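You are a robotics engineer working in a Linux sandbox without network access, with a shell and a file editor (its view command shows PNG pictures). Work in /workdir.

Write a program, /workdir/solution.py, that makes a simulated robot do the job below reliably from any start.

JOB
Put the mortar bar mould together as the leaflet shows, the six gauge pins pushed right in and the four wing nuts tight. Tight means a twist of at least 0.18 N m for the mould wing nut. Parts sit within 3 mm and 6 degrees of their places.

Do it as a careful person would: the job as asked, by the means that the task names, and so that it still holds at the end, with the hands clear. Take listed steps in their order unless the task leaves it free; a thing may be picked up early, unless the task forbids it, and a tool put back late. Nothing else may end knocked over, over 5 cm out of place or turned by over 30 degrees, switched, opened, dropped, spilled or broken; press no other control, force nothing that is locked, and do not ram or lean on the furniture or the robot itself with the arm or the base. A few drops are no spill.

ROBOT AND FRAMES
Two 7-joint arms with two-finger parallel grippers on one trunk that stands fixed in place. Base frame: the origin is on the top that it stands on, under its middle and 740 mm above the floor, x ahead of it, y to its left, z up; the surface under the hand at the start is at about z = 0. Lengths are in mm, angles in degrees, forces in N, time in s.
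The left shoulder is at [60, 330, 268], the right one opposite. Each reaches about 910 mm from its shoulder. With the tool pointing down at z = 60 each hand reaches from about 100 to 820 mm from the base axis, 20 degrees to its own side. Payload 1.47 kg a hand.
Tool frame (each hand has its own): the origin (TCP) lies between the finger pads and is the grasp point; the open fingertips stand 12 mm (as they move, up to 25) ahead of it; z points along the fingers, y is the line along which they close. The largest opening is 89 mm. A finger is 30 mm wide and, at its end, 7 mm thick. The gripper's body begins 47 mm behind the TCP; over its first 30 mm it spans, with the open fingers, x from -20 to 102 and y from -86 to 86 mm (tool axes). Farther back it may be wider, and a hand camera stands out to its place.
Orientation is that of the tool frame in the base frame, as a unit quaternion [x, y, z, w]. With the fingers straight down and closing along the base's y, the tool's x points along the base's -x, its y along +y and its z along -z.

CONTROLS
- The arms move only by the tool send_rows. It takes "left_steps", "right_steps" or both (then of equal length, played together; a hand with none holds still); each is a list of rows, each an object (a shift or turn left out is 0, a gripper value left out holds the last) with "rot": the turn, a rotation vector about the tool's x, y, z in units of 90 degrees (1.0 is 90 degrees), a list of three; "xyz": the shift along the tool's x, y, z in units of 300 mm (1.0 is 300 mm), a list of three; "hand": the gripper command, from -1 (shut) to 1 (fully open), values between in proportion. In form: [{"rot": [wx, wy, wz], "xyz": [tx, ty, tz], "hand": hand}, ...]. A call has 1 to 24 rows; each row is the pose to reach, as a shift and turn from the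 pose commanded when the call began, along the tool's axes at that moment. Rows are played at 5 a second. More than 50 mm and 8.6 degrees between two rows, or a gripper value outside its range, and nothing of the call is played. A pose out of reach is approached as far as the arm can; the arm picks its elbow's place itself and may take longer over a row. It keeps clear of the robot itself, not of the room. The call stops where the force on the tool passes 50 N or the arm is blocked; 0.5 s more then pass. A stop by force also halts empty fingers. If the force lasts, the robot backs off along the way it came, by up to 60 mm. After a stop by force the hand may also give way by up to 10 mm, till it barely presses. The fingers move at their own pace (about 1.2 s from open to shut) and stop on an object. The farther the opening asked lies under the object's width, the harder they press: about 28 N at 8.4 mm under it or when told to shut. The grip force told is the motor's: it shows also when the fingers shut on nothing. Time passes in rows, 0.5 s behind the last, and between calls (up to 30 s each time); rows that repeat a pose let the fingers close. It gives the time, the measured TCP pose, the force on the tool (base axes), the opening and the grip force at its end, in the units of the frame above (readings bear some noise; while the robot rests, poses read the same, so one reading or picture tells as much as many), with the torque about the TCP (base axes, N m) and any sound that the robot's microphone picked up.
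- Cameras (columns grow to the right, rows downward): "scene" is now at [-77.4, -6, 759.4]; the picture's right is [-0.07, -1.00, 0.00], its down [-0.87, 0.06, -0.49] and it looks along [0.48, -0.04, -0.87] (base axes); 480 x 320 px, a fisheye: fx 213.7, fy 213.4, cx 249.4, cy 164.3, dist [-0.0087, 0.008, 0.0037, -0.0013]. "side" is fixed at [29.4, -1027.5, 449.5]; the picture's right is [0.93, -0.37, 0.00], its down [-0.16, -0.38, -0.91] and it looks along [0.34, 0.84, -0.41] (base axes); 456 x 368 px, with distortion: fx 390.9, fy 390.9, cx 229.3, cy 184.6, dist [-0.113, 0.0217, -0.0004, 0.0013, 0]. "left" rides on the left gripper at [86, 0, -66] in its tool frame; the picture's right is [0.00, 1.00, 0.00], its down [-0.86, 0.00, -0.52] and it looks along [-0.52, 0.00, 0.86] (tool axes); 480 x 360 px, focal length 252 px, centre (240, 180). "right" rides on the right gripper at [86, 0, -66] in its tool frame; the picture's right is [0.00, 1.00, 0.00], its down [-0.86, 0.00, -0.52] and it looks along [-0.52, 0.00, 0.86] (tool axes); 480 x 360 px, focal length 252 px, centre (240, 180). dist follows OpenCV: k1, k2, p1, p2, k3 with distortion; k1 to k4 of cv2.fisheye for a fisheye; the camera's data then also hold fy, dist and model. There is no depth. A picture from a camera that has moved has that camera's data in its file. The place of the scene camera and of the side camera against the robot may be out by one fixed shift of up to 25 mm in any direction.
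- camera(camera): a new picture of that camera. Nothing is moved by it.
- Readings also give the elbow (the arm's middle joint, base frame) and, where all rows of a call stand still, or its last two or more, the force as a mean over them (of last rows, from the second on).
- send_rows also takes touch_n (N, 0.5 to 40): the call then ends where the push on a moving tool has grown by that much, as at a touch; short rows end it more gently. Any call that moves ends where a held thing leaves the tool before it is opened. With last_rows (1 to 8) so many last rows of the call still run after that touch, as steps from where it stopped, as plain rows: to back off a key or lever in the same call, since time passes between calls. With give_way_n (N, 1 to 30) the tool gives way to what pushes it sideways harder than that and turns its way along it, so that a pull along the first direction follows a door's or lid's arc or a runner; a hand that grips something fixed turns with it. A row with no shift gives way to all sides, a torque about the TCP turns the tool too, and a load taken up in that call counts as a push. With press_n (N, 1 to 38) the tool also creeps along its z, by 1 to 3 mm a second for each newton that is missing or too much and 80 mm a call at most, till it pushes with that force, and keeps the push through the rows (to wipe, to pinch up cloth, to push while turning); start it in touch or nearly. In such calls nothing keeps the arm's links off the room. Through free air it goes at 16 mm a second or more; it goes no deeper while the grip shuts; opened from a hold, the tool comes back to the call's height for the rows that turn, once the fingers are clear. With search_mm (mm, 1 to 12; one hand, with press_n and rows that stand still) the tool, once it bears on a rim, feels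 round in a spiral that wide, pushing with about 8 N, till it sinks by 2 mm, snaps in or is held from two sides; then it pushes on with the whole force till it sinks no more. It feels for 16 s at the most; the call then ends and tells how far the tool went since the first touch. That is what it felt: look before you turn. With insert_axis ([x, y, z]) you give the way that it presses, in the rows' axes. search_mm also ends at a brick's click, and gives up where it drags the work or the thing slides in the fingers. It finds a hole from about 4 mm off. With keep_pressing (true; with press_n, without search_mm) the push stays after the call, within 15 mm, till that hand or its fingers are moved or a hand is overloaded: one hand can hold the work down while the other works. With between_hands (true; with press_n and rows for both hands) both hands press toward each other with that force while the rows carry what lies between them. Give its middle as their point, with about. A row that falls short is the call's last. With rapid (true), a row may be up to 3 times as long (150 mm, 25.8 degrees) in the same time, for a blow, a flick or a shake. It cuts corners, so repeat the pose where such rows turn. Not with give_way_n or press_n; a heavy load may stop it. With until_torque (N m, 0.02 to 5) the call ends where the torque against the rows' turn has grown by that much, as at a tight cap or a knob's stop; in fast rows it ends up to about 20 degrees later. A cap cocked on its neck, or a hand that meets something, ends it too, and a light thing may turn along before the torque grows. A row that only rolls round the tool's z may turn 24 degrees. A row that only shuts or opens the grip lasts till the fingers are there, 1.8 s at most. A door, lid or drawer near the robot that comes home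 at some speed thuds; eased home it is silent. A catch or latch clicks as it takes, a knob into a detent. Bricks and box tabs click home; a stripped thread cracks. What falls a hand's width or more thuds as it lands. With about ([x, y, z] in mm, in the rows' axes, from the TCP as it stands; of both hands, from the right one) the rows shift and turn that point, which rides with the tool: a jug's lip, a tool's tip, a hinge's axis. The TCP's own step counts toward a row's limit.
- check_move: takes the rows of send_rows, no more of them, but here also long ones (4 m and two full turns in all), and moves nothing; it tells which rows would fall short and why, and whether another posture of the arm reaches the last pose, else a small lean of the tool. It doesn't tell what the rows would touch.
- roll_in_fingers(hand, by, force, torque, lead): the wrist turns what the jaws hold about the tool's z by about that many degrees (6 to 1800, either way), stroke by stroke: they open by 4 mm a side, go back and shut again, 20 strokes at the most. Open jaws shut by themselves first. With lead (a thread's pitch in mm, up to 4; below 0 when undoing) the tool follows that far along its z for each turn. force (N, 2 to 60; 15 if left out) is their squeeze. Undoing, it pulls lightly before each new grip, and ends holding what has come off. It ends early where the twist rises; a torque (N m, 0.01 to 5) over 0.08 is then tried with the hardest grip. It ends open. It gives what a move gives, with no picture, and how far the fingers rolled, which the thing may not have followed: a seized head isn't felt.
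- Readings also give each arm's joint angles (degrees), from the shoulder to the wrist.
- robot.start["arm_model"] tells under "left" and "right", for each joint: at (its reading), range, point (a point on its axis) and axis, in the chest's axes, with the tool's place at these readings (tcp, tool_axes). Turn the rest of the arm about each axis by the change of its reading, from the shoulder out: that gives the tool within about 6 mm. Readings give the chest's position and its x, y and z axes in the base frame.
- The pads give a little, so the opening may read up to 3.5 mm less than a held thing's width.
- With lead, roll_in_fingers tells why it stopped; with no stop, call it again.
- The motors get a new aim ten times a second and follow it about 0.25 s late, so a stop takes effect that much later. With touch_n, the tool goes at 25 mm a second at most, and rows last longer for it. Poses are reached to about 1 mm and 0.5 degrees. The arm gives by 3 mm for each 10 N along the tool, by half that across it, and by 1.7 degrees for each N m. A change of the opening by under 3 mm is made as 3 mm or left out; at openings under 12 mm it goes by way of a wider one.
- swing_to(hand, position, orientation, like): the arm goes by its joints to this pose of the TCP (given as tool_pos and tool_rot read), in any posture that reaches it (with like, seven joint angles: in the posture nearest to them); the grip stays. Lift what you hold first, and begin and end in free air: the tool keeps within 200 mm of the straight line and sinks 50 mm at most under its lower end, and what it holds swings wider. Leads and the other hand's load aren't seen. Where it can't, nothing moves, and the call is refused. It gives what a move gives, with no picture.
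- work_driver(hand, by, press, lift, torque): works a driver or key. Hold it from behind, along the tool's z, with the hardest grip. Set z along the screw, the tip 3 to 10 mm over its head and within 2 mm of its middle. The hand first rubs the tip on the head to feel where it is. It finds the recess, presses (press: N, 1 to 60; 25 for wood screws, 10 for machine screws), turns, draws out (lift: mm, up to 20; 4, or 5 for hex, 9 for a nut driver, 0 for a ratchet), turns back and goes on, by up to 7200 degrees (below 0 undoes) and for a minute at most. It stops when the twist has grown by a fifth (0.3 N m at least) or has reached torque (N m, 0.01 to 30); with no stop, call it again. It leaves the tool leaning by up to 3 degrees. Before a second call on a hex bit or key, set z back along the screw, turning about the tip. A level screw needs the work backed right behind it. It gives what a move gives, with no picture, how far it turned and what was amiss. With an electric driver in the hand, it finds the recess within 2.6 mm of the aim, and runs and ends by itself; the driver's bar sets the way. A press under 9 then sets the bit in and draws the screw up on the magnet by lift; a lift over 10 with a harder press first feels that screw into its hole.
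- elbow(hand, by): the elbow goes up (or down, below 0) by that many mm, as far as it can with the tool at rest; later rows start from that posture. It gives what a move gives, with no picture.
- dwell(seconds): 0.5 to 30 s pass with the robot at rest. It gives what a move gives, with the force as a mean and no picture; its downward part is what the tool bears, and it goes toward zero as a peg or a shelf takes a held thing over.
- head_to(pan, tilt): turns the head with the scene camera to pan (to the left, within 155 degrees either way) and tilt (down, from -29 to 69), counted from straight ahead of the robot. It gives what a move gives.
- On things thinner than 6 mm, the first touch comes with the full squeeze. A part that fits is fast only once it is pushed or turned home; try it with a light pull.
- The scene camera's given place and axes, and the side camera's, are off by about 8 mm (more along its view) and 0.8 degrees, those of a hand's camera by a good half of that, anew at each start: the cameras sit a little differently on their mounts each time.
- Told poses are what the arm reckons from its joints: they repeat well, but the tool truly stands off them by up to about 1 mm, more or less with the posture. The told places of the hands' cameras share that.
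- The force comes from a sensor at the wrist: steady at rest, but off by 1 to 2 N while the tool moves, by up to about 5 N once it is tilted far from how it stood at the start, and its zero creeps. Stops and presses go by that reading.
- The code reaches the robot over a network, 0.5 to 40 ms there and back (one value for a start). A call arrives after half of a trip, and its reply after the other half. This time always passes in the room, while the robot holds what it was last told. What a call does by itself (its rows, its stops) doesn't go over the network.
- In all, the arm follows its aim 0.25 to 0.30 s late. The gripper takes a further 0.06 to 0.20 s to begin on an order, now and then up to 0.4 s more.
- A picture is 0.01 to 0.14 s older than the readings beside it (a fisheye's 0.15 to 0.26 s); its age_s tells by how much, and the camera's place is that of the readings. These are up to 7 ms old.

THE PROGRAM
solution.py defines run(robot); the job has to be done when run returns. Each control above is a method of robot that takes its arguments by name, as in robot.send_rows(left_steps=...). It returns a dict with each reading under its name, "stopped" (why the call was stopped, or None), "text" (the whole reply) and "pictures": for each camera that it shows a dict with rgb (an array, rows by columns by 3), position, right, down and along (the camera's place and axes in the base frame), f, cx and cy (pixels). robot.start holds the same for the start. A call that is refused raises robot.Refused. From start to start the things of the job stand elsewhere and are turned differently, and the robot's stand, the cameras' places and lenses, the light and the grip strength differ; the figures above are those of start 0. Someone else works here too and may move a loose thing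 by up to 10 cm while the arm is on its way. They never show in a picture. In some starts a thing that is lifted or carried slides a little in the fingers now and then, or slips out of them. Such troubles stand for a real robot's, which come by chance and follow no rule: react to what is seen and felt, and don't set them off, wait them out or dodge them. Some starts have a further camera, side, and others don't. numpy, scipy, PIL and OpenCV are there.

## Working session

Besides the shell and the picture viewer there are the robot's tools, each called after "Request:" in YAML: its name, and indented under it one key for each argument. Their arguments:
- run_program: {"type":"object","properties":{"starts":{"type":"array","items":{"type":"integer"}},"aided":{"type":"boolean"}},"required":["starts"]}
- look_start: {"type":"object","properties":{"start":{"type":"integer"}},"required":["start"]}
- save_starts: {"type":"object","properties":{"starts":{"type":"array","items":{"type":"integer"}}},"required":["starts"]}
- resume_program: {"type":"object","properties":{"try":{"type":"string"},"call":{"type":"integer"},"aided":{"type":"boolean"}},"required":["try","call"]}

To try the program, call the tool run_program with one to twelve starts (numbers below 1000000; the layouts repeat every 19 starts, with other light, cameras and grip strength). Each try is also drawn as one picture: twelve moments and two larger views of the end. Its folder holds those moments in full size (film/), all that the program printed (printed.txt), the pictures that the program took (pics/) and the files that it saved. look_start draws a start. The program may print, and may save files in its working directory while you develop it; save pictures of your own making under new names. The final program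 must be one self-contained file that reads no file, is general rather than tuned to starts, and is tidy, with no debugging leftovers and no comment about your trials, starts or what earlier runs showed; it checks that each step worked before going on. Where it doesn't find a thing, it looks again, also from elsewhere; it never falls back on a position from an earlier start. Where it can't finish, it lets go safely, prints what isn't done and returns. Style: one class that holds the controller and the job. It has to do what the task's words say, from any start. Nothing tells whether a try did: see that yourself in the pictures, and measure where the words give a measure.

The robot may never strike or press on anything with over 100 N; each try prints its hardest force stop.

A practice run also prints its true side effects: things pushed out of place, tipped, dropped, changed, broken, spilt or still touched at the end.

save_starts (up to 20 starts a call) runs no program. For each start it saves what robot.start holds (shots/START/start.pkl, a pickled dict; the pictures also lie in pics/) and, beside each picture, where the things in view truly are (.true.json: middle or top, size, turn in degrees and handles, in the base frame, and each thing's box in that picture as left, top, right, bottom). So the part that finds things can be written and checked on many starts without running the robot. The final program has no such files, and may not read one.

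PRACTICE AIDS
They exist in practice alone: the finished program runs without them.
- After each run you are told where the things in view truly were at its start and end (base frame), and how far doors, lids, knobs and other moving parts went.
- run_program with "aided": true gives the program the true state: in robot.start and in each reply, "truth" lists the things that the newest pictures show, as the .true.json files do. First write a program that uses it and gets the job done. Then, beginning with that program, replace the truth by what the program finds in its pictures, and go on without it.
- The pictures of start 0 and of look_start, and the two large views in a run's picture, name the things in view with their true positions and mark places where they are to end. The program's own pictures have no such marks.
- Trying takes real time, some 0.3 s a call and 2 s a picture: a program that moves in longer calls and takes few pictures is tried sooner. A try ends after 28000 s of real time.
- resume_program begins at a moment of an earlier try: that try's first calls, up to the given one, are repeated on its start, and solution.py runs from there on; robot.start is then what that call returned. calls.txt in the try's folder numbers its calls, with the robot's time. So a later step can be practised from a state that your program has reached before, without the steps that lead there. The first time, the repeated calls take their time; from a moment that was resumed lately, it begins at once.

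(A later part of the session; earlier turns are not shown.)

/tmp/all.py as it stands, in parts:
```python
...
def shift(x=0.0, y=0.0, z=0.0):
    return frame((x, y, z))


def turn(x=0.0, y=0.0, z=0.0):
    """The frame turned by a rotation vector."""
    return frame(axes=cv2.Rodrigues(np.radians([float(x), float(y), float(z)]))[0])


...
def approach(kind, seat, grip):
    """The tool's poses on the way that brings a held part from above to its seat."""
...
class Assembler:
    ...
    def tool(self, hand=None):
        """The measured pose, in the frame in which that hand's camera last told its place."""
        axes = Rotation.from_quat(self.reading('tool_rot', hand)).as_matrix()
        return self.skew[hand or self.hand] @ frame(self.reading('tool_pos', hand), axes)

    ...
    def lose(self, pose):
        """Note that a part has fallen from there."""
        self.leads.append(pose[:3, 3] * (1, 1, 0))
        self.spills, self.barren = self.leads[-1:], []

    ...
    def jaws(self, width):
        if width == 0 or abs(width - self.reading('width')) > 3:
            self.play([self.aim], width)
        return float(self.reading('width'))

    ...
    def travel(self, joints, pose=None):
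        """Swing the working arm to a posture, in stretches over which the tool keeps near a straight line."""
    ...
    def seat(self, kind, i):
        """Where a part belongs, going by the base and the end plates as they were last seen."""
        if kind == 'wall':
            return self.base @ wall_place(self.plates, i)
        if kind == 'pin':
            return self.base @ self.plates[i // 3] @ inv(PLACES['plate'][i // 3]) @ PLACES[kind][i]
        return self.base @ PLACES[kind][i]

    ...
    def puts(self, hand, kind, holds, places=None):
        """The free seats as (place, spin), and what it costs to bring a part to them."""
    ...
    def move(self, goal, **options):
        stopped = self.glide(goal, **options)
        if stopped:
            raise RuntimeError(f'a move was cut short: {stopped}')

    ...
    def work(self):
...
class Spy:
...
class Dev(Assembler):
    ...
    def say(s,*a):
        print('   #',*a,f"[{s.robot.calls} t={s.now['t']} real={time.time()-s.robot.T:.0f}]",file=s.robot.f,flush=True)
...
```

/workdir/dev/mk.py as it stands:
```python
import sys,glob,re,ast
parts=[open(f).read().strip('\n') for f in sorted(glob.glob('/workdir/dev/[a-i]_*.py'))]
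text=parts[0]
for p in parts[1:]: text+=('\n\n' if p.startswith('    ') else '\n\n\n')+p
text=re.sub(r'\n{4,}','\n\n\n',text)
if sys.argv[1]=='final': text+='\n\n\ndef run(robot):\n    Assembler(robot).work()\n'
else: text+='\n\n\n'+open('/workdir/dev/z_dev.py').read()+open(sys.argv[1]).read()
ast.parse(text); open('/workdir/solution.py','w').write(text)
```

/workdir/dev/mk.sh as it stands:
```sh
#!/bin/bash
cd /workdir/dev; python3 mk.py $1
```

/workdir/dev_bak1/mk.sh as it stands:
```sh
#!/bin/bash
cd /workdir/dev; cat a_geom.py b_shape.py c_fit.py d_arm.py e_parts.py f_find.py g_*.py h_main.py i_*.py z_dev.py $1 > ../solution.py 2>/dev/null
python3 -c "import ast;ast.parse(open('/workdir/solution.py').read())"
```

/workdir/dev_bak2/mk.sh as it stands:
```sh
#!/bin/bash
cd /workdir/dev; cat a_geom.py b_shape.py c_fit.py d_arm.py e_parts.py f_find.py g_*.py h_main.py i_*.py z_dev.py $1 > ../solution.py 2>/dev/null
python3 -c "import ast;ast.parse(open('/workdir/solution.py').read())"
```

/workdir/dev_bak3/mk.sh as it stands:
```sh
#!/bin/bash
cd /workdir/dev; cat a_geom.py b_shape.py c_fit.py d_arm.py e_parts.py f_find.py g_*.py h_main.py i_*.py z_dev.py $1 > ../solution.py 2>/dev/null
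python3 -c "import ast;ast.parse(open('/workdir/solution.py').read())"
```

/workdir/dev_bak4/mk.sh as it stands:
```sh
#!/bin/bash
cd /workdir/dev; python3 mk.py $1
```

```bash
cd /workdir/dev; cat i_plan.py i_see.py z_dev.py
```

```text
    # ------------------------------------------------------------ choosing what to take, and how

    def seat(self, kind, i):
        """Where a part belongs, going by the base and the end plates as they were last seen."""
        if kind == 'wall':
            return self.base @ wall_place(self.plates, i)
        if kind == 'pin':
            return self.base @ self.plates[i // 3] @ inv(PLACES['plate'][i // 3]) @ PLACES[kind][i]
        return self.base @ PLACES[kind][i]

    def rate_holds(self, hand, holds, chains, solids):
        """stations() for a list of chains for each hold; both results are indexed by hold and chain."""
        chains = np.array(chains)
        costs, joints = np.zeros(chains.shape[:2]), np.zeros(chains.shape[:2] + (7,))
        for opening in {option.opening for option in holds}:
            same = np.array([option.opening == opening for option in holds])
            cost, start = self.stations(hand, np.concatenate(chains[same]), hand_spheres(opening), solids)
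            costs[same], joints[same] = cost.reshape(same.sum(), -1), start.reshape(same.sum(), -1, 7)
        return costs, joints

    def takes(self, hand, holds, poses, solids):
        """What it costs to pick up or set down a part at these poses."""
        chains = [[descent(pose @ inv(option.grip)) for pose in poses] for option in holds]
        return self.rate_holds(hand, holds, chains, solids)

    def vacant(self, kind):
        return sorted(set(range(COUNT[kind])) - self.fitted[kind])

    def puts(self, hand, kind, holds, places=None):
        """The free seats as (place, spin), and what it costs to bring a part to them."""
        seats, costs, joints = [], [], []
        for i in places or self.vacant(kind):
            chains = [[approach(kind, self.seat(kind, i) @ turn(z=spin), option.grip) for spin in SPINS[kind]]
                      for option in holds]
            solids = grown(self.mould((kind, i)), 2.5 * (kind == 'nut')) + self.clutter()
            cost, start = self.rate_holds(hand, holds, chains, solids)
            seats += [(i, spin) for spin in SPINS[kind]]
            costs.append(np.where([[option.final] for option in holds], cost, np.inf))
            joints.append(start)
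        return seats, np.hstack(costs), np.hstack(joints)

    def onward(self, hand, kind, name):
        """For each way to hold a part that rests in the named stance, what its further way to a seat costs."""
        if name == 'lying nut':
            return np.array([8 if option.final else np.inf for option in HOLDS[name]])
        return self.puts(hand, kind, HOLDS[name])[1].min(axis=1)

    def plan(self, kind):
        """The cheapest pick of a loose part; one that can go straight to a seat comes before any other."""
        picks, onward = [], {}
        for hand, part in itertools.product(HANDS, [part for part in self.loose if part.kind == kind]):
            if part.odd or (part.misses > 3 and kind not in HALF):
                continue
            holds = HOLDS[stance(part)]
            costs, joints = self.takes(hand, holds, [part.pose], self.mould() + self.clutter(part))
            if np.isfinite(costs).any() and (hand, stance(part)) not in onward:
                onward[hand, stance(part)] = self.onward(hand, kind, stance(part))
            for k in np.flatnonzero(np.isfinite(costs[:, 0])):
                cost = costs[k, 0] + holds[k].cost + self.effort(hand, joints[k, 0]) + 2 * (1 - part.trust)
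                cost += min(onward[hand, stance(part)][k], 20) + 3 * part.misses + self.dice.uniform(0, part.misses)
                tool = part.pose @ inv(holds[k].grip)
                cost += 3 * sum(gap(tool, tried) < 12 and swing_angle(tool, tried) < 8 for tried in self.vain)
                picks.append(Bag(hand=hand, part=part, hold=holds[k], joints=joints[k, 0], cost=cost, slide=None))
        if not picks and kind in HALF:
            picks = [drag for drag in (self.plan_drag(part) for part in self.loose if part.kind == kind) if drag]
        return min(picks, key=lambda pick: pick.cost, default=None)

    def free_spots(self, radius):
        """Spots on the bench with that much room round them, the handiest first."""
        spots = plane_grid((120, 560), (-480, 481), 40.0).reshape(-1, 3)
        inside = carry(inv(self.leaflet), spots)[:, :2]
        spots = spots[np.all((inside > BENCH[0] + radius + 40) & (inside < BENCH[2] - radius - 40), axis=1)]
        solids = self.room() + self.mould() + self.clutter()
        space = clearance(spots[:, None] + 8 * UP, np.zeros(1), solids) - radius
        spots, space = spots[space > 5], space[space > 5]
        return spots[np.argsort(np.linalg.norm(spots - (300, 0, 0), axis=1) - 3 * np.minimum(space, 50))]

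    def plan_relay(self, name, lean):
        """A free spot to let the load go, leaning so from the named stance; from there a hand can take it on."""
        load, holds, solids = self.load, HOLDS[name], self.mould() + self.clutter()
        leaning = Bag(grip=load.grip @ inv(lean), opening=load.opening)
        onward = {hand: self.onward(hand, load.kind, name) + [option.cost for option in holds] for hand in HANDS}
        leads = []
        for spot in self.free_spots(45)[:40]:
            poses = [flat(spot[0], spot[1], yaw) @ RESTS[name] for yaw in range(0, 360, 20)]
            costs, joints = (a[0] for a in self.takes(self.hand, [leaning], poses, solids))
            body = load_spheres(load.kind, np.eye(4))
            costs[clearance(carry_all(np.array(poses), body[:, :3]), body[:, 3], solids + self.room()) < 20] = np.inf
            if np.isfinite(costs).any():
                costs += np.min([(self.takes(hand, holds, poses, solids)[0] + onward[hand][:, None]).min(axis=0)
                                 for hand in HANDS], axis=0).clip(max=20)
                best = costs.argmin()
                leads.append(Bag(pose=poses[best], lean=lean, joints=joints[best], cost=costs[best]))
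            if sum(lead.cost < 20 for lead in leads) >= 4:
                break
        return min(leads, key=lambda lead: lead.cost, default=None)

    def plan_drag(self, part):
        """A way to slide a bar from a spot where its middle can't be reached to one where it can."""
        solids, body = self.mould() + self.clutter(part), load_spheres(part.kind, np.eye(4))
        holds = drag_holds(part.kind)
        grabs = [Bag(hand=hand, hold=option, cost=cost + option.cost) for hand in HANDS for option, cost
                 in zip(holds, self.takes(hand, holds, [part.pose], solids)[0][:, 0]) if np.isfinite(cost)]
        ends = []
        for x, y, yaw in self.dice.normal(size=(900 * bool(grabs), 3)) * (50, 50, 20):
            end = part.pose @ flat(x, y, yaw)
            swept = np.array([blend(part.pose, end, share) for share in np.linspace(0.1, 1, 10)])
            space = clearance(carry_all(swept, body[:, :3]), body[:, 3], solids + self.room())
            if space.min() > 4 and space[-1] > 12 and self.on_bench(Bag(kind=part.kind, pose=end), 110):
                ends.append(end)
            if len(ends) == 80:
                break
        if not ends:
            return None
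        onward = np.min([self.takes(hand, HOLDS[part.kind], ends, solids)[0].min(axis=0) for hand in HANDS], axis=0)
        onward += [gap(end, part.pose) / 60 + swing_angle(end, part.pose) / 30 for end in ends]
        drags = []
        for grab in sorted(grabs, key=lambda grab: grab.cost)[:8]:
            tool = inv(grab.hold.grip)
            chains = [descent(part.pose @ tool) + [blend(part.pose, end, 0.5) @ tool] + descent(end @ tool)[::-1]
                      for end in ends]
            costs, joints = self.stations(grab.hand, chains, hand_spheres(grab.hold.opening), solids)
            n = (costs + onward).argmin()
            drags.append(Bag(hand=grab.hand, part=part, hold=grab.hold, joints=joints[n],
                             slide=inv(part.pose) @ ends[n], cost=costs[n] + onward[n] + grab.hold.cost))
        return min((drag for drag in drags if np.isfinite(drag.cost)), key=lambda drag: drag.cost, default=None)

    def choose(self, holds, chains, solids):
        """The best of some holds, each with its chain of tool poses, if any is possible; much is left to chance."""
        picks = []
        for hand in HANDS if holds else ():
            costs, joints = (a[:, 0] for a in self.rate_holds(hand, holds, np.array(chains)[:, None], solids))
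            costs += self.effort(hand, joints) + [option.cost for option in holds] + self.dice.uniform(0, 3, len(holds))
            k = costs.argmin()
            picks.append(Bag(hand=hand, hold=holds[k], joints=joints[k], cost=costs[k], way=None))
        return min((pick for pick in picks if np.isfinite(pick.cost)), key=lambda pick: pick.cost, default=None)

    def plan_pinch(self, blob, solids):
        """A way to pinch a heap where it lies, and nothing else with it."""
        holds = []
        for option in [random_pinch(blob, self.dice, heading(self.base)) for _ in range(600)]:
            spheres = np.vstack([hand_spheres(width) for width in np.linspace(10, option.opening, 3)])
            if clearance(carry(inv(option.grip), spheres[:, :3]), spheres[:, 3], solids) > 0:
                holds.append(option)
        holds = sorted(holds, key=lambda option: option.cost)[:200]
        return self.choose(holds, [reach_in(inv(option.grip)) for option in holds], solids)

    def plan_stroke(self, blob, solids):
        """A way to rake or push a heap to where it has more room."""
        ways = np.vstack([ngon(30, 8), ngon(55, 8)]) @ self.base[:3, :2].T
        space = clearance(blob.spot + np.linspace(0, ways, 12)[:, :, None], np.zeros(1),
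                          solids[bool(blob.floor):] + self.room())
        merit = np.minimum(space[-1], 60) - np.linalg.norm(ways, axis=1) / 5 + self.dice.uniform(0, 12, len(ways))
        for k in np.argsort(-merit):
            way, stays = ways[k], self.on_bench(Bag(kind='nut', pose=frame(blob.spot + ways[k])), 20)
            if not stays or space[:, k].min() < min(space[0, k], 16) - 1:
                continue
            holds = [random_poke(blob, self.dice, heading(self.base), way, n % 3 == 0) for n in range(450)]
            chains = [reach_in(tool) + [shift(*share * way) @ tool for share in (0.25, 0.5, 0.75)]
                      + reach_in(shift(*way) @ tool)[::-1] for tool in (inv(option.grip) for option in holds)]
            stroke = self.choose(holds, chains, solids)
            if stroke:
                stroke.way, stroke.cost = way, stroke.cost + self.dice.uniform(-1, 7)
                return stroke
        return None

    def plan_retrieval(self, blob):
        solids = self.mould() + self.clutter()
        picks = [pick for pick in (self.plan_pinch(blob, solids), self.plan_stroke(blob, solids)) if pick]
        if not picks:
            raise RuntimeError('the fallen part cannot be got at')
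        return min(picks, key=lambda pick: pick.cost)

    def plan_turning(self, i):
        """The hand, and the stretch of its wrist's turn over a stud, that are the least awkward."""
        plans, solids = [], self.mould(('nut', i)) + self.clutter()
        tools = [self.seat('nut', i) @ turn(z=yaw) @ TURNING for yaw in range(0, 360, 15)]
        chains = [[HOVER @ tool] + [tool @ turn(z=roll) for roll in np.linspace(-20, 205, 10)] for tool in tools]
        for hand in HANDS:
            costs, joints = self.stations(hand, chains, hand_spheres(NUT_CLEAR), solids)
            costs += self.effort(hand, joints)
            k = costs.argmin()
            plans.append(Bag(hand=hand, yaw=15 * k, joints=joints[k], cost=costs[k]))
        return min(plans, key=lambda plan: plan.cost)

    def foresee(self, base, chore, i):
        """What it will cost to fill a seat, or to turn the nut there, with the base at a pose; 20 if it is cramped."""
        later, kinds = copy.copy(self), list(COUNT)
        later.base, later.loose, later.margin = base, [], 6.0
        ready = kinds if chore == 'turn' else kinds[:kinds.index(chore) + 1]
        later.fitted = {kind: set(range(COUNT[kind] * (kind in ready))) for kind in kinds}
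        if chore == 'turn':
            return min(later.plan_turning(i).cost, 20)
        holds = [option for option in HOLDS[chore] if option.final]
        return min([later.puts(hand, chore, holds, [i])[1].min() for hand in HANDS] + [20])

    def free_pulls(self):
        """Pulls on a stud that leave the base close to where it stood at first, and that push nothing."""
        rim = np.vstack([np.linspace(a, b, 20) for a, b in loop(lift(rect(-104, 104, -108, 108), 8))])
        pulls = []
        for i, way in itertools.product(self.vacant('nut'), np.vstack([ngon(20, 6), ngon(39, 12), ngon(58, 12, 15)])):
            end = self.base @ trailing(STUDS[i], way)
            swept = carry_all(np.array([blend(self.base, end, share) for share in np.linspace(0, 1, 6)]), rim)
            if gap(end, self.home) > 40 or swing_angle(end, self.home) > 20:
                continue
            spaces = [clearance(swept, np.zeros(len(rim)), [solid]) for solid in self.room() + self.clutter()]
            if all(space.min() > min(space[0], 6) - 0.5 for space in spaces):
                crowding = sum(max(min(space[0], 35) - space[-1], 0) for space in spaces)
                pulls.append(Bag(stud=i, way=self.base[:3, :2] @ way, end=end, crowding=crowding))
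        return pulls

    def plan_pull(self):
        """A pull that gets the base away from what would keep the hands from one of its seats, if one is needed."""
        chores = [(kind, i) for kind in COUNT for i in self.vacant(kind)] + [('turn', i) for i in range(len(STUDS))]
        cramped = [chore for chore in chores if self.foresee(self.base, *chore) == 20]

        def best(pulls, among):
            for pull in pulls:
                costs = np.array([self.foresee(pull.end, *chore) for chore in among])
                pull.cramped = np.sum(costs == 20)
                pull.cost = costs.sum() + gap(self.base, pull.end) / 40 + pull.crowding / 12
            return sorted((pull for pull in pulls if pull.cramped < len(cramped)), key=lambda pull: pull.cost)

        for pull in best(best(self.free_pulls(), cramped)[:8], chores) if cramped else []:
            # The stud would slide along the pads, so they have to face the way that the base goes.
            across = np.degrees(np.arctan2(*(inv(self.base) @ pull.end)[1::-1, 3])) + 90
            stud = shift(z=0 if self.fitted['plate'] else -10) @ PLACES['nut'][pull.stud]
            tools = [stud @ turn(z=across + yaw) @ PULLING for yaw in (0, 180, -15, 15, 165, 195)]
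            chains = [descent(self.base @ tool) + descent(shift(*pull.way) @ self.base @ tool)[::-1] for tool in tools]
            for pull.hand in (self.hand, HANDS[self.hand == 'left']):
                solids = self.mould(('nut', pull.stud)) + self.clutter()
                costs, joints = self.stations(pull.hand, chains, hand_spheres(30), solids)
< truncated lines 234-247 >
...rs = [planes for thing in things for planes in placed_solids(*thing)]
        others += [prism_solid(ngon(19, 8), 0, 28, start @ PLACES['nut'][i]) for i in self.fitted['nut']]

        def plates(x):
            return [place @ flat(*x[4 + 3 * i:7 + 3 * i]) for i, place in enumerate(PLACES['plate'])]

        def layout(x):
            base = start @ flat(*x[:4])
            bodies = [(SHAPES['base'], base)] + [(SHAPES['plate'], base @ plates(x)[i]) for i in self.fitted['plate']]
            bodies += [(WALL_TOP, base @ wall_place(plates(x), i)) for i in self.fitted['wall']]
            solids = [placed_solids(*body) for body in bodies]
            return [(view, *body, others + sum(solids[1:k] + solids[k + 1:], []), False)
                    for k, body in enumerate(bodies)]

        result = fit(layout, (4, 4, 2, 0.4) + (0.3, 0.3, 0.15) * 2, reaches)
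        result.base, result.plates = level @ flat(*result.x[:4]), plates(result.x)
        return result

    def sight_mould(self, view, needed=True):
        """Bring the mould's place up to date; the job goes back to planning if it has been moved."""
        result = self.fit_mould(view, self.base)
        if result.score > 0.56:
            self.base, self.plates = result.base, result.plates
        elif needed:
            self.base_lost = True
            raise RuntimeError('the base is not where it was')

    def guess_mould(self, view):
        """The likeliest places of the mould within a hand's width or so of where it was."""
        bodies = [(SHAPES['base'], np.eye(4))] + [(SHAPES['plate'], PLACES['plate'][i]) for i in self.fitted['plate']]
        body = joined(bodies + [(WALL_TOP, PLACES['wall'][i]) for i in self.fitted['wall']])
        slides, leads = plane_grid((-120, 121), (-120, 121), 5.0).reshape(-1, 3), []
        for yaw in range(-30, 31, 3):
            pose = self.base @ turn(z=yaw)
            edges = seen_edges(view, body, inv(view.camera) @ pose, own=True)
            poses = np.repeat(pose[None], len(slides), axis=0)
            poses[:, :3, 3] += slides
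            merit = edge_scores(view, edges.points[::3], edges.tangents[::3], inv(view.camera) @ poses, 2.5)[0].mean(1)
            leads.append((merit.max(), poses[merit.argmax()]))
        return [pose for _, pose in sorted(leads, key=lambda lead: -lead[0])[:4]]

    def find_mould(self):
        """Look for the base all round the place where it was."""
        view = self.look_at(self.base[:3, 3], (340, 400), (12, 28), lambda pose: self.dice.uniform(0, 2))
        found = max((self.fit_mould(view, pose) for pose in [self.base] + self.guess_mould(view)),
                    key=lambda result: result.evidence)
        # An edge is easily taken for the next one beside it.
        slips = [(0, 0), (12, 0), (-12, 0), (0, 10), (0, -10), (0, 50), (0, -50)]
        found = max((self.fit_mould(view, found.base @ shift(*slip)) for slip in slips),
                    key=lambda result: result.evidence)
        if found.score < 0.6:
            raise RuntimeError('the base is not to be seen')
        self.base, self.plates, self.base_lost = found.base, found.plates, False
        self.take_stock(view)

    def sight_nut(self, view, i):
        """The pose of the nut on a stud, if it shows there."""
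        fits = [fit_flat(view, 'nut', self.seat('nut', i) @ flat(0, 0, yaw, height), (), (0.6, 0.6, 8, 2), (3, 2, 1.5))
                for yaw in range(0, 180, 15) for height in (0.5, THREAD_START - 0.5)]
        best = max(fits, key=lambda found: found.score)
        return best.pose if best.score > 0.45 and shows_brass(view, 'nut', best.pose) else None

    def sight_pin(self, view, i):
        """How far a pin stands out from its seat; endlessly far if it doesn't show there."""
        seat, plate = self.seat('pin', i), self.base @ self.plates[i // 3]
        blockers = placed_solids(SHAPES['plate'], inv(view.camera) @ plate)
        fits = []
        for out, roll in itertools.product((0, 4, 8, 12), (0, 30)):
            pose = seat @ shift(x=-out) @ turn(x=roll)
            found = fit(lambda x: [(view, SHAPES['pin'], inv(view.camera) @ pose @ nudge(x), blockers, False)],
                        (3, 0.5, 0.3, 10, 2, 2), (3, 2, 1.5))
            fits.append(Bag(score=found.score - 0.004 * out, out=out - found.x[0], pose=pose @ nudge(found.x)))
        best = max(fits, key=lambda found: found.score)
        return best.out if best.score > 0.4 and shows_brass(view, 'pin', best.pose) else np.inf

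    def strike_off(self, kind, i):
        self.fitted[kind].discard(i)
        if kind == 'nut':
            self.tight.discard(i)
        self.lose(self.seat(kind, i))
        raise RuntimeError(f'a {kind} is missing from the mould')

    def screens(self, view):
        """What may hide parts of the load from the camera: the fingers and the end plates."""
        solids = [box_solid(box, view.tool) for box in finger_boxes(view.width)]
        solids += [box_solid((-100, 100, -6, 2, 0, 38), self.base @ self.plates[i]) for i in self.fitted['plate']]
        return [planes @ view.camera for planes in solids]

    def fit_load(self, view, grip, spread, lean=np.eye(4)):
        """Fit the load between the fingers; it can slide on the pads and swivel about them."""
        mount, body = inv(view.camera) @ view.tool, CLOSE_SHAPES[self.load.kind]
        screens, pivot = self.screens(view), shift(self.load.pad[0], 0, self.load.pad[1])

        def moved(x):
            return pivot @ nudge(x[:6]) @ inv(pivot) @ grip

        result = fit(lambda x: [(view, body, mount @ moved(x) @ lean @ turn(z=sum(x[6:])), screens, True)],
                     spread, (7, 5, 3, 2, 1.5))
        result.grip = moved(result.x)
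        return result

    def guess_load(self, view):
        """The likeliest grips among many that have slid and swivelled."""
        load, mount = self.load, inv(view.camera) @ view.tool
        body, pivot = CLOSE_SHAPES[load.kind], shift(load.pad[0], 0, load.pad[1])
        screens = self.screens(view)
        slides = plane_grid((-14, 14.1), (-10, 14.1), 1.0).reshape(-1, 3)[:, [0, 2, 1]]
        leads = []
        for pitch in np.arange(-15, 15.1, 1.0):
            grip = pivot @ turn(y=pitch) @ inv(pivot) @ load.grip
            edges = seen_edges(view, body, mount @ grip, screens, True)
            grips = np.repeat(grip[None], len(slides), axis=0)
            grips[:, :3, 3] += slides
            evidence, _ = edge_scores(view, edges.points[::2], edges.tangents[::2], mount @ grips, 1.5)
            merit = evidence.sum(axis=1) / np.sqrt(evidence.shape[1] + 10)
            leads.append((merit.max(), grips[merit.argmax()]))
        return [grip for _, grip in sorted(leads, key=lambda lead: -lead[0])[:5]]

    def sight_load(self, view, fresh=False):
        """Find how the load sits between the fingers, and note if it had better be taken anew."""
        load, play = self.load, np.array(PLAY[self.load.kind])
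        leans, spread = (NUT_ROLLS, np.append(play, 3)) if load.stance == 'lying nut' else ([np.eye(4)], play)
        seen = max((self.fit_load(view, load.grip, spread, lean) for lean in leans), key=lambda result: result.score)
        if load.kind not in HALF:
            # One camera can't tell which way a small part has slid, only that it has.
            load.astray |= bool(seen.score < 0.45 or abs(seen.x[0]) > 1.3 or abs(seen.x[4]) > 4)
            load.grip = load.grip if load.astray else seen.grip
            return seen
        kept = self.fit_load(view, load.grip, play * ((1, 1, 1, 1, 0.2, 1) if fresh else (0.02, 1, 0.02, 1, 0.02, 1)))
        if max(kept.score, seen.score) < 0.7:
            others = [self.fit_load(view, grip, play) for grip in self.guess_load(view)]
            seen = max(others + [seen], key=lambda result: result.evidence)
        best = seen if seen.evidence > kept.evidence + 0.06 * kept.count else kept
        if best.score > 0.45 and (fresh or best is seen):
            load.grip = best.grip
        load.astray |= bool(best.score < 0.45 or swing_angle(load.grip, load.taken) > 9)
        return best

import pickle, time, os, copy, traceback
np.set_printoptions(precision=2,suppress=True,linewidth=200)
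NAMES={'plate':'end plate','wall':'mould wall','pin':'gauge pin','nut':'mould wing nut'}
class Spy:
    "logs pictures, states and truth for offline work"
    def __init__(s,robot):
        s.r=robot; s.Refused=robot.Refused; s.start=robot.start; s.truth=robot.start.get('truth'); s.job=None; s.n=0; s.T=time.time(); s.calls=0; s.f=open('trace.txt','w')
    def __getattr__(s,name):
        def call(**k):
            s.calls+=1
            try: o=getattr(s.r,name)(**k)
            except s.r.Refused as e:
                print(s.calls,name,'REFUSED',e,np.round(k.get('like',[])),np.round(k.get('position',[])),file=s.f,flush=True); raise
            j=s.job
            if name=='camera':
                s.truth=o.get('truth'); s.n+=1
                where=[f.name for f in traceback.extract_stack() if f.name not in('call','look','<module>')][-3:]
                pickle.dump(dict(picture=o['pictures'][k['camera']],camera=k['camera'],truth=s.truth,state=j.snapshot(),where=where,call=s.calls),open(f'v{s.n:03d}.pkl','wb'))
                print(s.calls,'camera',k['camera'],f'v{s.n:03d}',where,file=s.f,flush=True)
            elif name!='check_move':
                h=j.hand; extra=[l for l in o['text'].split('\n') if (':' not in l[:26] or l.startswith(('sound','heard'))) and 'joints allow' not in l and not l.startswith('stopped')]
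                print(s.calls,name,h,len(k.get(h+'_steps',[])),{a:b for a,b in k.items() if a in('touch_n','press_n','search_mm','until_torque','give_way_n')},'t',o['t'],o[h+'_tool_pos'],'F',o[h+'_ft_force'],'T',o[h+'_wrist_torque'],'w',o[h+'_width'],o[h+'_grip_force'],'q',np.round(o[h+'_joint angles']).astype(int).tolist(),(o['stopped'] or '')[:90],extra or '',('DEV',np.round(np.subtract(o[h+'_joint angles'],k['like'])).astype(int).tolist()) if 'like' in k and np.abs(np.subtract(o[h+'_joint angles'],k['like'])).max()>4 else '',file=s.f,flush=True)
            return o
        return call
class Dev(Assembler):
    def snapshot(s):
        d={k:v for k,v in vars(s).items() if k not in('robot','now','dice') and not callable(v)}
        d['now']={k:v for k,v in s.now.items() if k not in('pictures','truth')}
        return d
    def say(s,*a):
        print('   #',*a,f"[{s.robot.calls} t={s.now['t']} real={time.time()-s.robot.T:.0f}]",file=s.robot.f,flush=True)
    def truth(s,kind,spot):
        L=[t for t in s.robot.truth or [] if t['name']==NAMES.get(kind,'mould base')]
        if L:
            t=min(L,key=lambda t:np.linalg.norm(np.array(t['centre'])-spot)); return np.array(t['centre']),t['yaw'],t['tilt']
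    def err(s,kind,pose):
        t=s.truth(kind,middle(kind,pose) if kind in BOXES else pose[:3,3])
        if t is None: return 'unseen'
        m=middle(kind,pose) if kind in BOXES else pose[:3,3]
        return f"err{np.round(m-t[0],1)} yaw{wrap(heading(pose)-t[1]-90*(kind=='plate'),180):.1f} tilt{t[2]}"
    def sight_load(s,view,fresh=False):
        g=s.load.grip
        try: r=super().sight_load(view,fresh)
        except RuntimeError as m: s.say(m); raise
        d=s.load.grip; p=np.array([s.load.pad[0],0,s.load.pad[1]]); e=d@inv(g)
        print('   # load',s.load.kind,f'{r.score:.2f}',r.count,'ASTRAY '+str(r.x.round(1)) if s.load.astray else '','same' if d is g else np.append(carry(e,p)-p,rotvec(e)).round(1),s.err(s.load.kind,view.tool@d),file=s.robot.f,flush=True); return r
    def fit_mould(s,view,pose,*a):
        r=super().fit_mould(view,pose,*a); print('   # mould',f'{r.score:.2f}',r.count,r.x.round(2),s.err('base',r.base),file=s.robot.f,flush=True); return r
    def note(s,m):
        print('   # MISHAP',repr(m)[:150],[f.name for f in traceback.extract_tb(m.__traceback__)][3:],file=s.robot.f,flush=True)
        if not isinstance(m,RuntimeError): traceback.print_exc(file=s.robot.f)
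    def advance(s):
        st=s.next_step(); r=super().advance(); print('   # STEP',st[0].__name__,st[1:],r,s.now['t'],file=s.robot.f,flush=True); return r
    def pick_up(s,p):
        print('   # PICK',p.hand,stance(p.part),p.part.spot.round(),p.hold.pitch,p.hold.opening,p.hold.final,round(p.cost,1),file=s.robot.f,flush=True); return super().pick_up(p)
    def set_aside(s):
        s.say('ASIDE',s.load.stance,s.load.astray,s.load.tries); return super().set_aside()
    def drag(s,p):
        s.say('DRAG',p.part.kind); return super().drag(p)
    def feel_wings(s):
        r=super().feel_wings(); s.say('wings',round(r,1)); return r
    def plan_pull(s):
        r=super().plan_pull()
        if r: s.say('PULL',r.hand,r.stud,r.way.round(),(r.end[:2,3]-s.base[:2,3]).round(),round(heading(inv(s.base)@r.end)),r.cramped)
        return r
    def find_mould(s):
        s.fit_mould=lambda *a:Assembler.fit_mould(s,*a)
        try: super().find_mould()
        finally: del s.fit_mould
        s.say('FOUND',s.base[:2,3].round(1),round(heading(s.base),1),s.err('base',s.base))
    def retrieve(s,p):
        s.say('RETRIEVE',p.kind,stance(p),p.spot.round(),p.misses); return super().retrieve(p)
    def plan_retrieval(s,p):
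        r=super().plan_retrieval(p); s.say('HOW',p.spot.round(),round(p.area),r.hand,r.hold.pitch,r.hold.opening,inv(r.hold.grip)[:3,3].round(),round(heading(inv(r.hold.grip))),'pinch' if r.way is None else ('rake' if r.hold.raking else 'push',r.way[:2].round().tolist()),round(r.cost,1)); return r
    def level_bar(s,seat):
        r=super().level_bar(seat); print('   # height',round(r,1),file=s.robot.f); return r
    def sight_nut(s,v,i):
        r=super().sight_nut(v,i); print('   # nut',i,*(('UNSEEN',) if r is None else (r[2,3].round(1),s.err('nut',r))),file=s.robot.f); return r
    def sight_pin(s,v,i):
        r=super().sight_pin(v,i); print('   # pin',i,round(r,1),s.err('pin',s.seat('pin',i)),file=s.robot.f); return r
def resumed(robot,path):
    spy=Spy(robot); j=Dev.__new__(Dev); vars(j).update(pickle.load(open('/workdir/runs/'+path+'.pkl','rb'))['state']); [vars(j).setdefault(*kv) for kv in dict(vain=[],home=j.base,roomy={k for k in COUNT if j.fitted[k]},pulls=0,margin=0.,spills=[j.base[:3,3]] if j.base is not None else [],barren=[],hunts=0,tints={h:(.3,5.) for h in HANDS}).items()]; [vars(p).setdefault("odd",bool(getattr(p,"floor",0))) for p in j.loose]; j.robot=spy; spy.job=j; j.dice=np.random.default_rng(0); j.now=robot.start; j.skew=dict(j.offsets); j.aims={h:j.tool(h) for h in HANDS}; return j
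def tell(j,w=''):
    print(w,j.reading('tool_pos'),'F',j.reading('ft_force'),'T',j.reading('wrist_torque'),'w',j.reading('width'),(j.now['stopped'] or '')[:230])
def true(j,kind):
    j.look(); p=j.tool()[:3,3]; L=[t for t in j.robot.truth if t['name']==NAMES[kind]]
    if L: t=min(L,key=lambda t:np.linalg.norm(np.array(t['centre'])-p)); print('   truth',t['centre'],t['yaw'],t['tilt'],t.get('foot_top_z'))
```

```bash
cd /workdir/dev; sed -n 280,425p h_main.py; cat sm.sh ctx.sh tr.sh res.sh
```

```text
    def mask(self, view):
        view.free[:] = 1
        for box in finger_boxes(view.width):
            cover(view, carry(view.tool, box_corners(np.add(box, (-1, 1) * 3))))
        cover_spheres(view, self.arm_spheres(HANDS[self.hand == 'left']) + (0, 0, 0, 10))
        cover_spheres(view, self.arm_spheres(self.hand)[:6] + (0, 0, 0, 10))
        for corners in STAND:
            cover(view, corners)
        if self.load:
            cover(view, carry(view.tool @ self.load.grip, box_corners(np.add(BOXES[self.load.kind], (-0.8, 0.8) * 3))))

    def mask_bench(self, view):
        """Mark what the picture shows, and take the bench's colour.

        plain: the workplace but for the mould's own brass; floor: the bench or the base; open: the bench alone.
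        """
        view.plain, view.tops = np.zeros_like(view.free), {z: np.zeros_like(view.free) for z in (BASE_TOP, MOULD_TOP)}
        cover(view, np.vstack([lift(BENCH, z, self.leaflet) for z in (0, 30)]), view.plain, 1.0)
        cover(view, np.vstack([lift(LEAFLET_SIDE, z, self.leaflet @ turn(x=90)) for z in (-216, 216)]), view.plain)
        for kind, box in (('pin', (-21, 1, -10, 10, -10, 10)), ('nut', (-21, 21, -21, 21, 0, 30))):
            for i in self.fitted[kind]:
                cover(view, carry(self.base @ PLACES[kind][i], box_corners(box)), view.plain)
        view.plain *= view.free
        view.floor = view.plain.copy()
        for kind in HALF:
            for i in self.fitted[kind]:
                corners = carry(self.base @ PLACES[kind][i], box_corners(np.add(BOXES[kind], (-2, 2) * 3)))
                cover(view, corners, view.floor)
                cover(view, carry(self.base @ PLACES[kind][i], box_corners(BOXES[kind])[1::2]), view.tops[MOULD_TOP], 1)
        cover(view, lift(rect(-100, 100, -106, 106), BASE_TOP + 8, self.base), view.tops[BASE_TOP], 1.0)
        view.open = view.floor.copy()
        cover(view, carry(self.base, box_corners((-103, 103, -109, 109, 0, BASE_TOP))), view.open)
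        if view.open.sum() > 2000:
            self.tints[self.hand] = [float(np.median(channel[view.open > 0.5])) for channel in (view.warm, view.light)]
        view.bench_warm, view.bench_light = self.tints[self.hand]

    def viewpoints(self, hand, targets, distances, pitches, yaws=range(0, 360, 30)):
        """Tool poses that have a target in the upper middle of the picture, with their costs and joints."""
        poses = np.array([shift(*target) @ turn(z=yaw) @ DOWN @ turn(y=pitch - 22) @ shift(z=-distance)
                          @ turn(y=22) @ shift(*-CAMERA_MOUNT[:3, 3]) for target, distance, pitch, yaw
                          in itertools.product(targets, distances, pitches, yaws)])
        spheres = self.bulk(WIDE, self.loads[hand])
        costs, joints = self.stations(hand, poses[:, None], spheres, grown([BENCH_TOP], TRAVEL_FLOOR + 15))
        return poses, costs, joints

    def look_at(self, target, distances, pitches, liking=lambda pose: 0.0, hands=HANDS, width=WIDE):
        options = []
        for hand in [self.hand] if self.load else hands:
            poses, costs, joints = self.viewpoints(hand, [target], distances, pitches)
            costs = costs + 2 * self.effort(hand, joints) + [liking(pose) for pose in poses]
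            k = costs.argmin()
            options.append(Bag(hand=hand, pose=poses[k], joints=joints[k], cost=costs[k]))
        best = min(options, key=lambda option: option.cost)
        if not np.isfinite(best.cost):
            raise RuntimeError('no place to look from')
        self.use(best.hand)
        if self.load is None:
            self.jaws(width)
        self.travel(best.joints, best.pose)
        self.play([self.aim])
        return self.look()

    def head_view(self, pan, tilt):
        self.now = self.robot.head_to(pan=float(pan), tilt=float(tilt))
        self.now = self.robot.dwell(seconds=0.5)
        view = make_view(self.robot.camera(camera='scene')['pictures']['scene'])
        for hand in HANDS:
            cover_spheres(view, self.arm_spheres(hand) + (0, 0, 0, 10))
        return view

    def get_bearings(self):
        """With both arms raised, find the base and the leaflet with the head camera."""
        for hand in HANDS:
            self.hand = hand
            self.travel(np.where((1, 0, 1, 0, 0, 0, 1), self.reading('joint angles'), REST))
            self.park()
        for pan in (0, 45, -45, 90, -90):
            first = self.head_view(pan, 60)
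            base = spot_base(first)
            if base is None:
                continue
            second = self.head_view(np.degrees(np.arctan2(base[1, 3], base[0, 3] + 77)), 52)
            leaflet = spot_leaflet([first, second], base)
            if leaflet.match > 0.35:
                self.base, self.leaflet = base, leaflet.pose
                return
        raise RuntimeError('the base and the leaflet are not to be seen')

    def calibrate(self):
        """From the fingers and three views of the bare base: how the camera sits, and how high the arm truly is."""
        views = []
        for width in (WIDE, 50, 16):
            turns = [heading(view.tool) for view in views]
            views.append(self.look_at(self.base[:3, 3], (290, 340), (12, 28), lambda pose: sum(
                4 * max(0.0, 1 - abs(wrap(heading(pose) - other)) / 110) for other in turns), [self.hand], width))
        rough = guess_camera(views)
        fingers = [finger_shape(view.width) for view in views]

        def own(mount):
            return [(view, body, inv(CAMERA_MOUNT @ mount), [], True) for view, body in zip(views, fingers)]

        rough = rough @ nudge(fit(lambda x: own(rough @ nudge(x)), (3, 3, 3, 0.5, 0.5, 0.5), (4, 3, 2, 1.5)).x)
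        for view in views:
            view.camera = view.told @ rough
            self.mask(view)
        fits = [found for found in map(self.find_base, views) if found]
        if not fits:
            raise RuntimeError('the hand camera does not find the base')
        base = max(fits, key=lambda found: found.evidence).pose

        def layout(x):
            mount = rough @ nudge(x[:6])
            return own(mount) + [(view, SHAPES['base'], inv(view.told @ mount) @ base @ flat(*x[6:]), [], False)
                                 for view in views]

        result = fit(layout, (2, 2, 2, 0.6, 0.6, 0.6, 4, 4, 2, 2), (7, 5, 3, 2, 1.5, 1.5))
        if result.score < 0.55:
            raise RuntimeError('the hand camera could not be calibrated')
        base = base @ flat(*result.x[6:])
        self.mounts[self.hand], self.offsets[self.hand] = rough @ nudge(result.x[:6]), shift(z=-base[2, 3])
        self.base = self.home = self.offsets[self.hand] @ base

    def find_base(self, view):
        """Find the bare base anywhere in a picture that shows most of it."""
        rough = spot_base(view, self.base[:3, 3])
        if rough is None:
            return None
        fits = []
        for quarter in range(4):
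            pose = rough @ turn(z=90 * quarter)
            if abs(wrap(heading(pose) - heading(self.base))) <= 90:
                fits.append(fit_level(view, SHAPES['base'], pose, pose[:3, 3], [], (10, 10, 5, 0.5),
                                      (9, 6, 4, 3, 2, 1.5)))
        best = max(fits, key=lambda found: found.score)
        return best if best.score > 0.5 else None

    def read_leaflet(self):
        """Pin the leaflet down with the hand camera: parts may lie close to its foot."""
        ahead = self.leaflet[:3, 0]
        view = self.look_at(carry(self.leaflet, (30, 0, 50)), (340, 400), (30, 45),
                            lambda pose: 3 * (1 - unit(pose[:2, 0]) @ ahead[:2]))
        rough = settle_leaflet([view], self.leaflet)
        sheet = fit_level(view, LEAFLET_SHEET, rough.pose, rough.pose[:3, 3], [], (8, 8, 3, 0.5), (8, 5, 3, 2))
        if rough.match > 0.3:
            self.leaflet = sheet.pose if sheet.score > 0.4 else rough.pose

#!/bin/bash
# sm.sh RUNPREFIX : mishaps of each start
for d in /workdir/runs/$1*; do echo "== $(basename $d) $(tail -1 $d/printed.txt | cut -c1-80)"; grep -E "MISHAP|PULL|FOUND|ASIDE|DRAG|RETRIEVE|HOW|UNSEEN|pin [0-9] inf|REFUSED|its limit|blocked|out of reach" $d/trace.txt | sed -E "s/   # //; s/ real=[0-9]+//; s/'//g; s/ +/ /g; s/RuntimeError\(//; s/\[(advance|fit_next|pick_up).*, (\w+, \w+)\]/[\2]/; s/F \[.*\] w / /" | cut -c1-${W:-150} | uniq -c | sed 's/^ *//' | head -${N:-24}; done
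#!/bin/bash
# ctx.sh RUN pattern before after
grep -E "$2" -B${3:-6} -A${4:-3} /workdir/runs/$1/trace.txt | grep -v "# mould" | sed -E "s/ q \[[^]]*\]//; s/send_rows //; s/camera (left|right) //; s/\{\} //; s/, /,/g; s/'//g; s/ +/ /g; s/ T \[[^]]*\]//; s/stopped in row/stop/; s/\((left|right) hand\)//; s/\(DEV[^)]*\)//; s/RuntimeError//; s/touch_n: //" | cut -c1-${W:-135}
#!/bin/bash
# tr.sh run from to : compact trace
awk -v a=${2:-0} -v b=${3:-99999} '/^[0-9]/{n=$1} n>=a&&n<=b' /workdir/runs/$1/trace.txt | sed -E "s/ q \[[^]]*\]//; s/send_rows //; s/camera (left|right) //; s/\{\} //; s/, /,/g; s/'//g; s/ +/ /g" | cut -c1-${W:-170}
#!/bin/bash
# res.sh RUN/vNNN [max steps] : program that goes on from that picture's state
cat > /tmp/rr.py <<F
def run(robot):
    j=resumed(robot,'$1'); j.survey=lambda:None; adv=j.advance; n=[0]
    def advance():
        n[0]+=1
        if n[0]>${2:-999}: raise SystemExit
        return adv()
    j.advance=advance
    ${3:-pass}
    try: j.work()
    except SystemExit: pass
    j.say('end')
F
/workdir/dev/mk.sh /tmp/rr.py
python3 -c "
import pickle;d=pickle.load(open('/workdir/runs/$1.pkl','rb'));t=d['state']['now']['t'];print('spy call',d['call'],'t',t)
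print([l for l in open('/workdir/runs/$1'[:-4]+'calls.txt') if 'camera' in l and abs(float(l.split()[1])-t)<1.5])"
```

```bash
cd /workdir/dev; cat > rsm.py <<'E'
def run(robot):
    spy=Spy(robot); j=Dev(spy); spy.job=j
    R=np.random.default_rng(int(abs(robot.start['left_tool_pos'][0]*1000+robot.start['right_tool_pos'][1]*77)))
    due={'pin':sorted(R.choice(6,2,replace=False)),'nut':sorted(R.choice(4,2,replace=False))}
    deliver=j.deliver
    def dropping():
        load=j.load; kind=load.kind
        if kind in due and due[kind] and len(j.fitted[kind])>=due[kind][0] and not load.astray and load.stance!='lying nut':
            seats,costs,joints=j.puts(j.hand,kind,[load]); k=costs[0].argmin()
            if np.isfinite(costs[0,k]):
                due[kind].pop(0); mode=R.choice(['near','above','line','over'],p=[.25,.3,.25,.2])
                i,spin=seats[k]; ap=approach(kind,j.seat(kind,i)@turn(z=spin),load.grip); j.travel(joints[0,k],ap[0])
                if mode=='line': j.move(shift(*R.normal(0,2,2),3)@ap[1])
                if mode=='over': j.move(shift(*(j.base[:2,3]-ap[0][:2,3])*R.uniform(.1,.6),10)@ap[0])
                if mode=='near': j.move(shift(*R.normal(0,45,2),15)@ap[0])
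                j.loads[j.hand]=None; j.jaws(load.opening+6)
                j.say('DROP',kind,mode,j.tool()[:3,3].round()); j.lose(j.tool())
                raise RuntimeError(f'FORCED drop of {kind}')
        return deliver()
    j.deliver=dropping
    j.work(); j.say('end')
E
./mk.sh rsm.py
```

```text
(no output)
```

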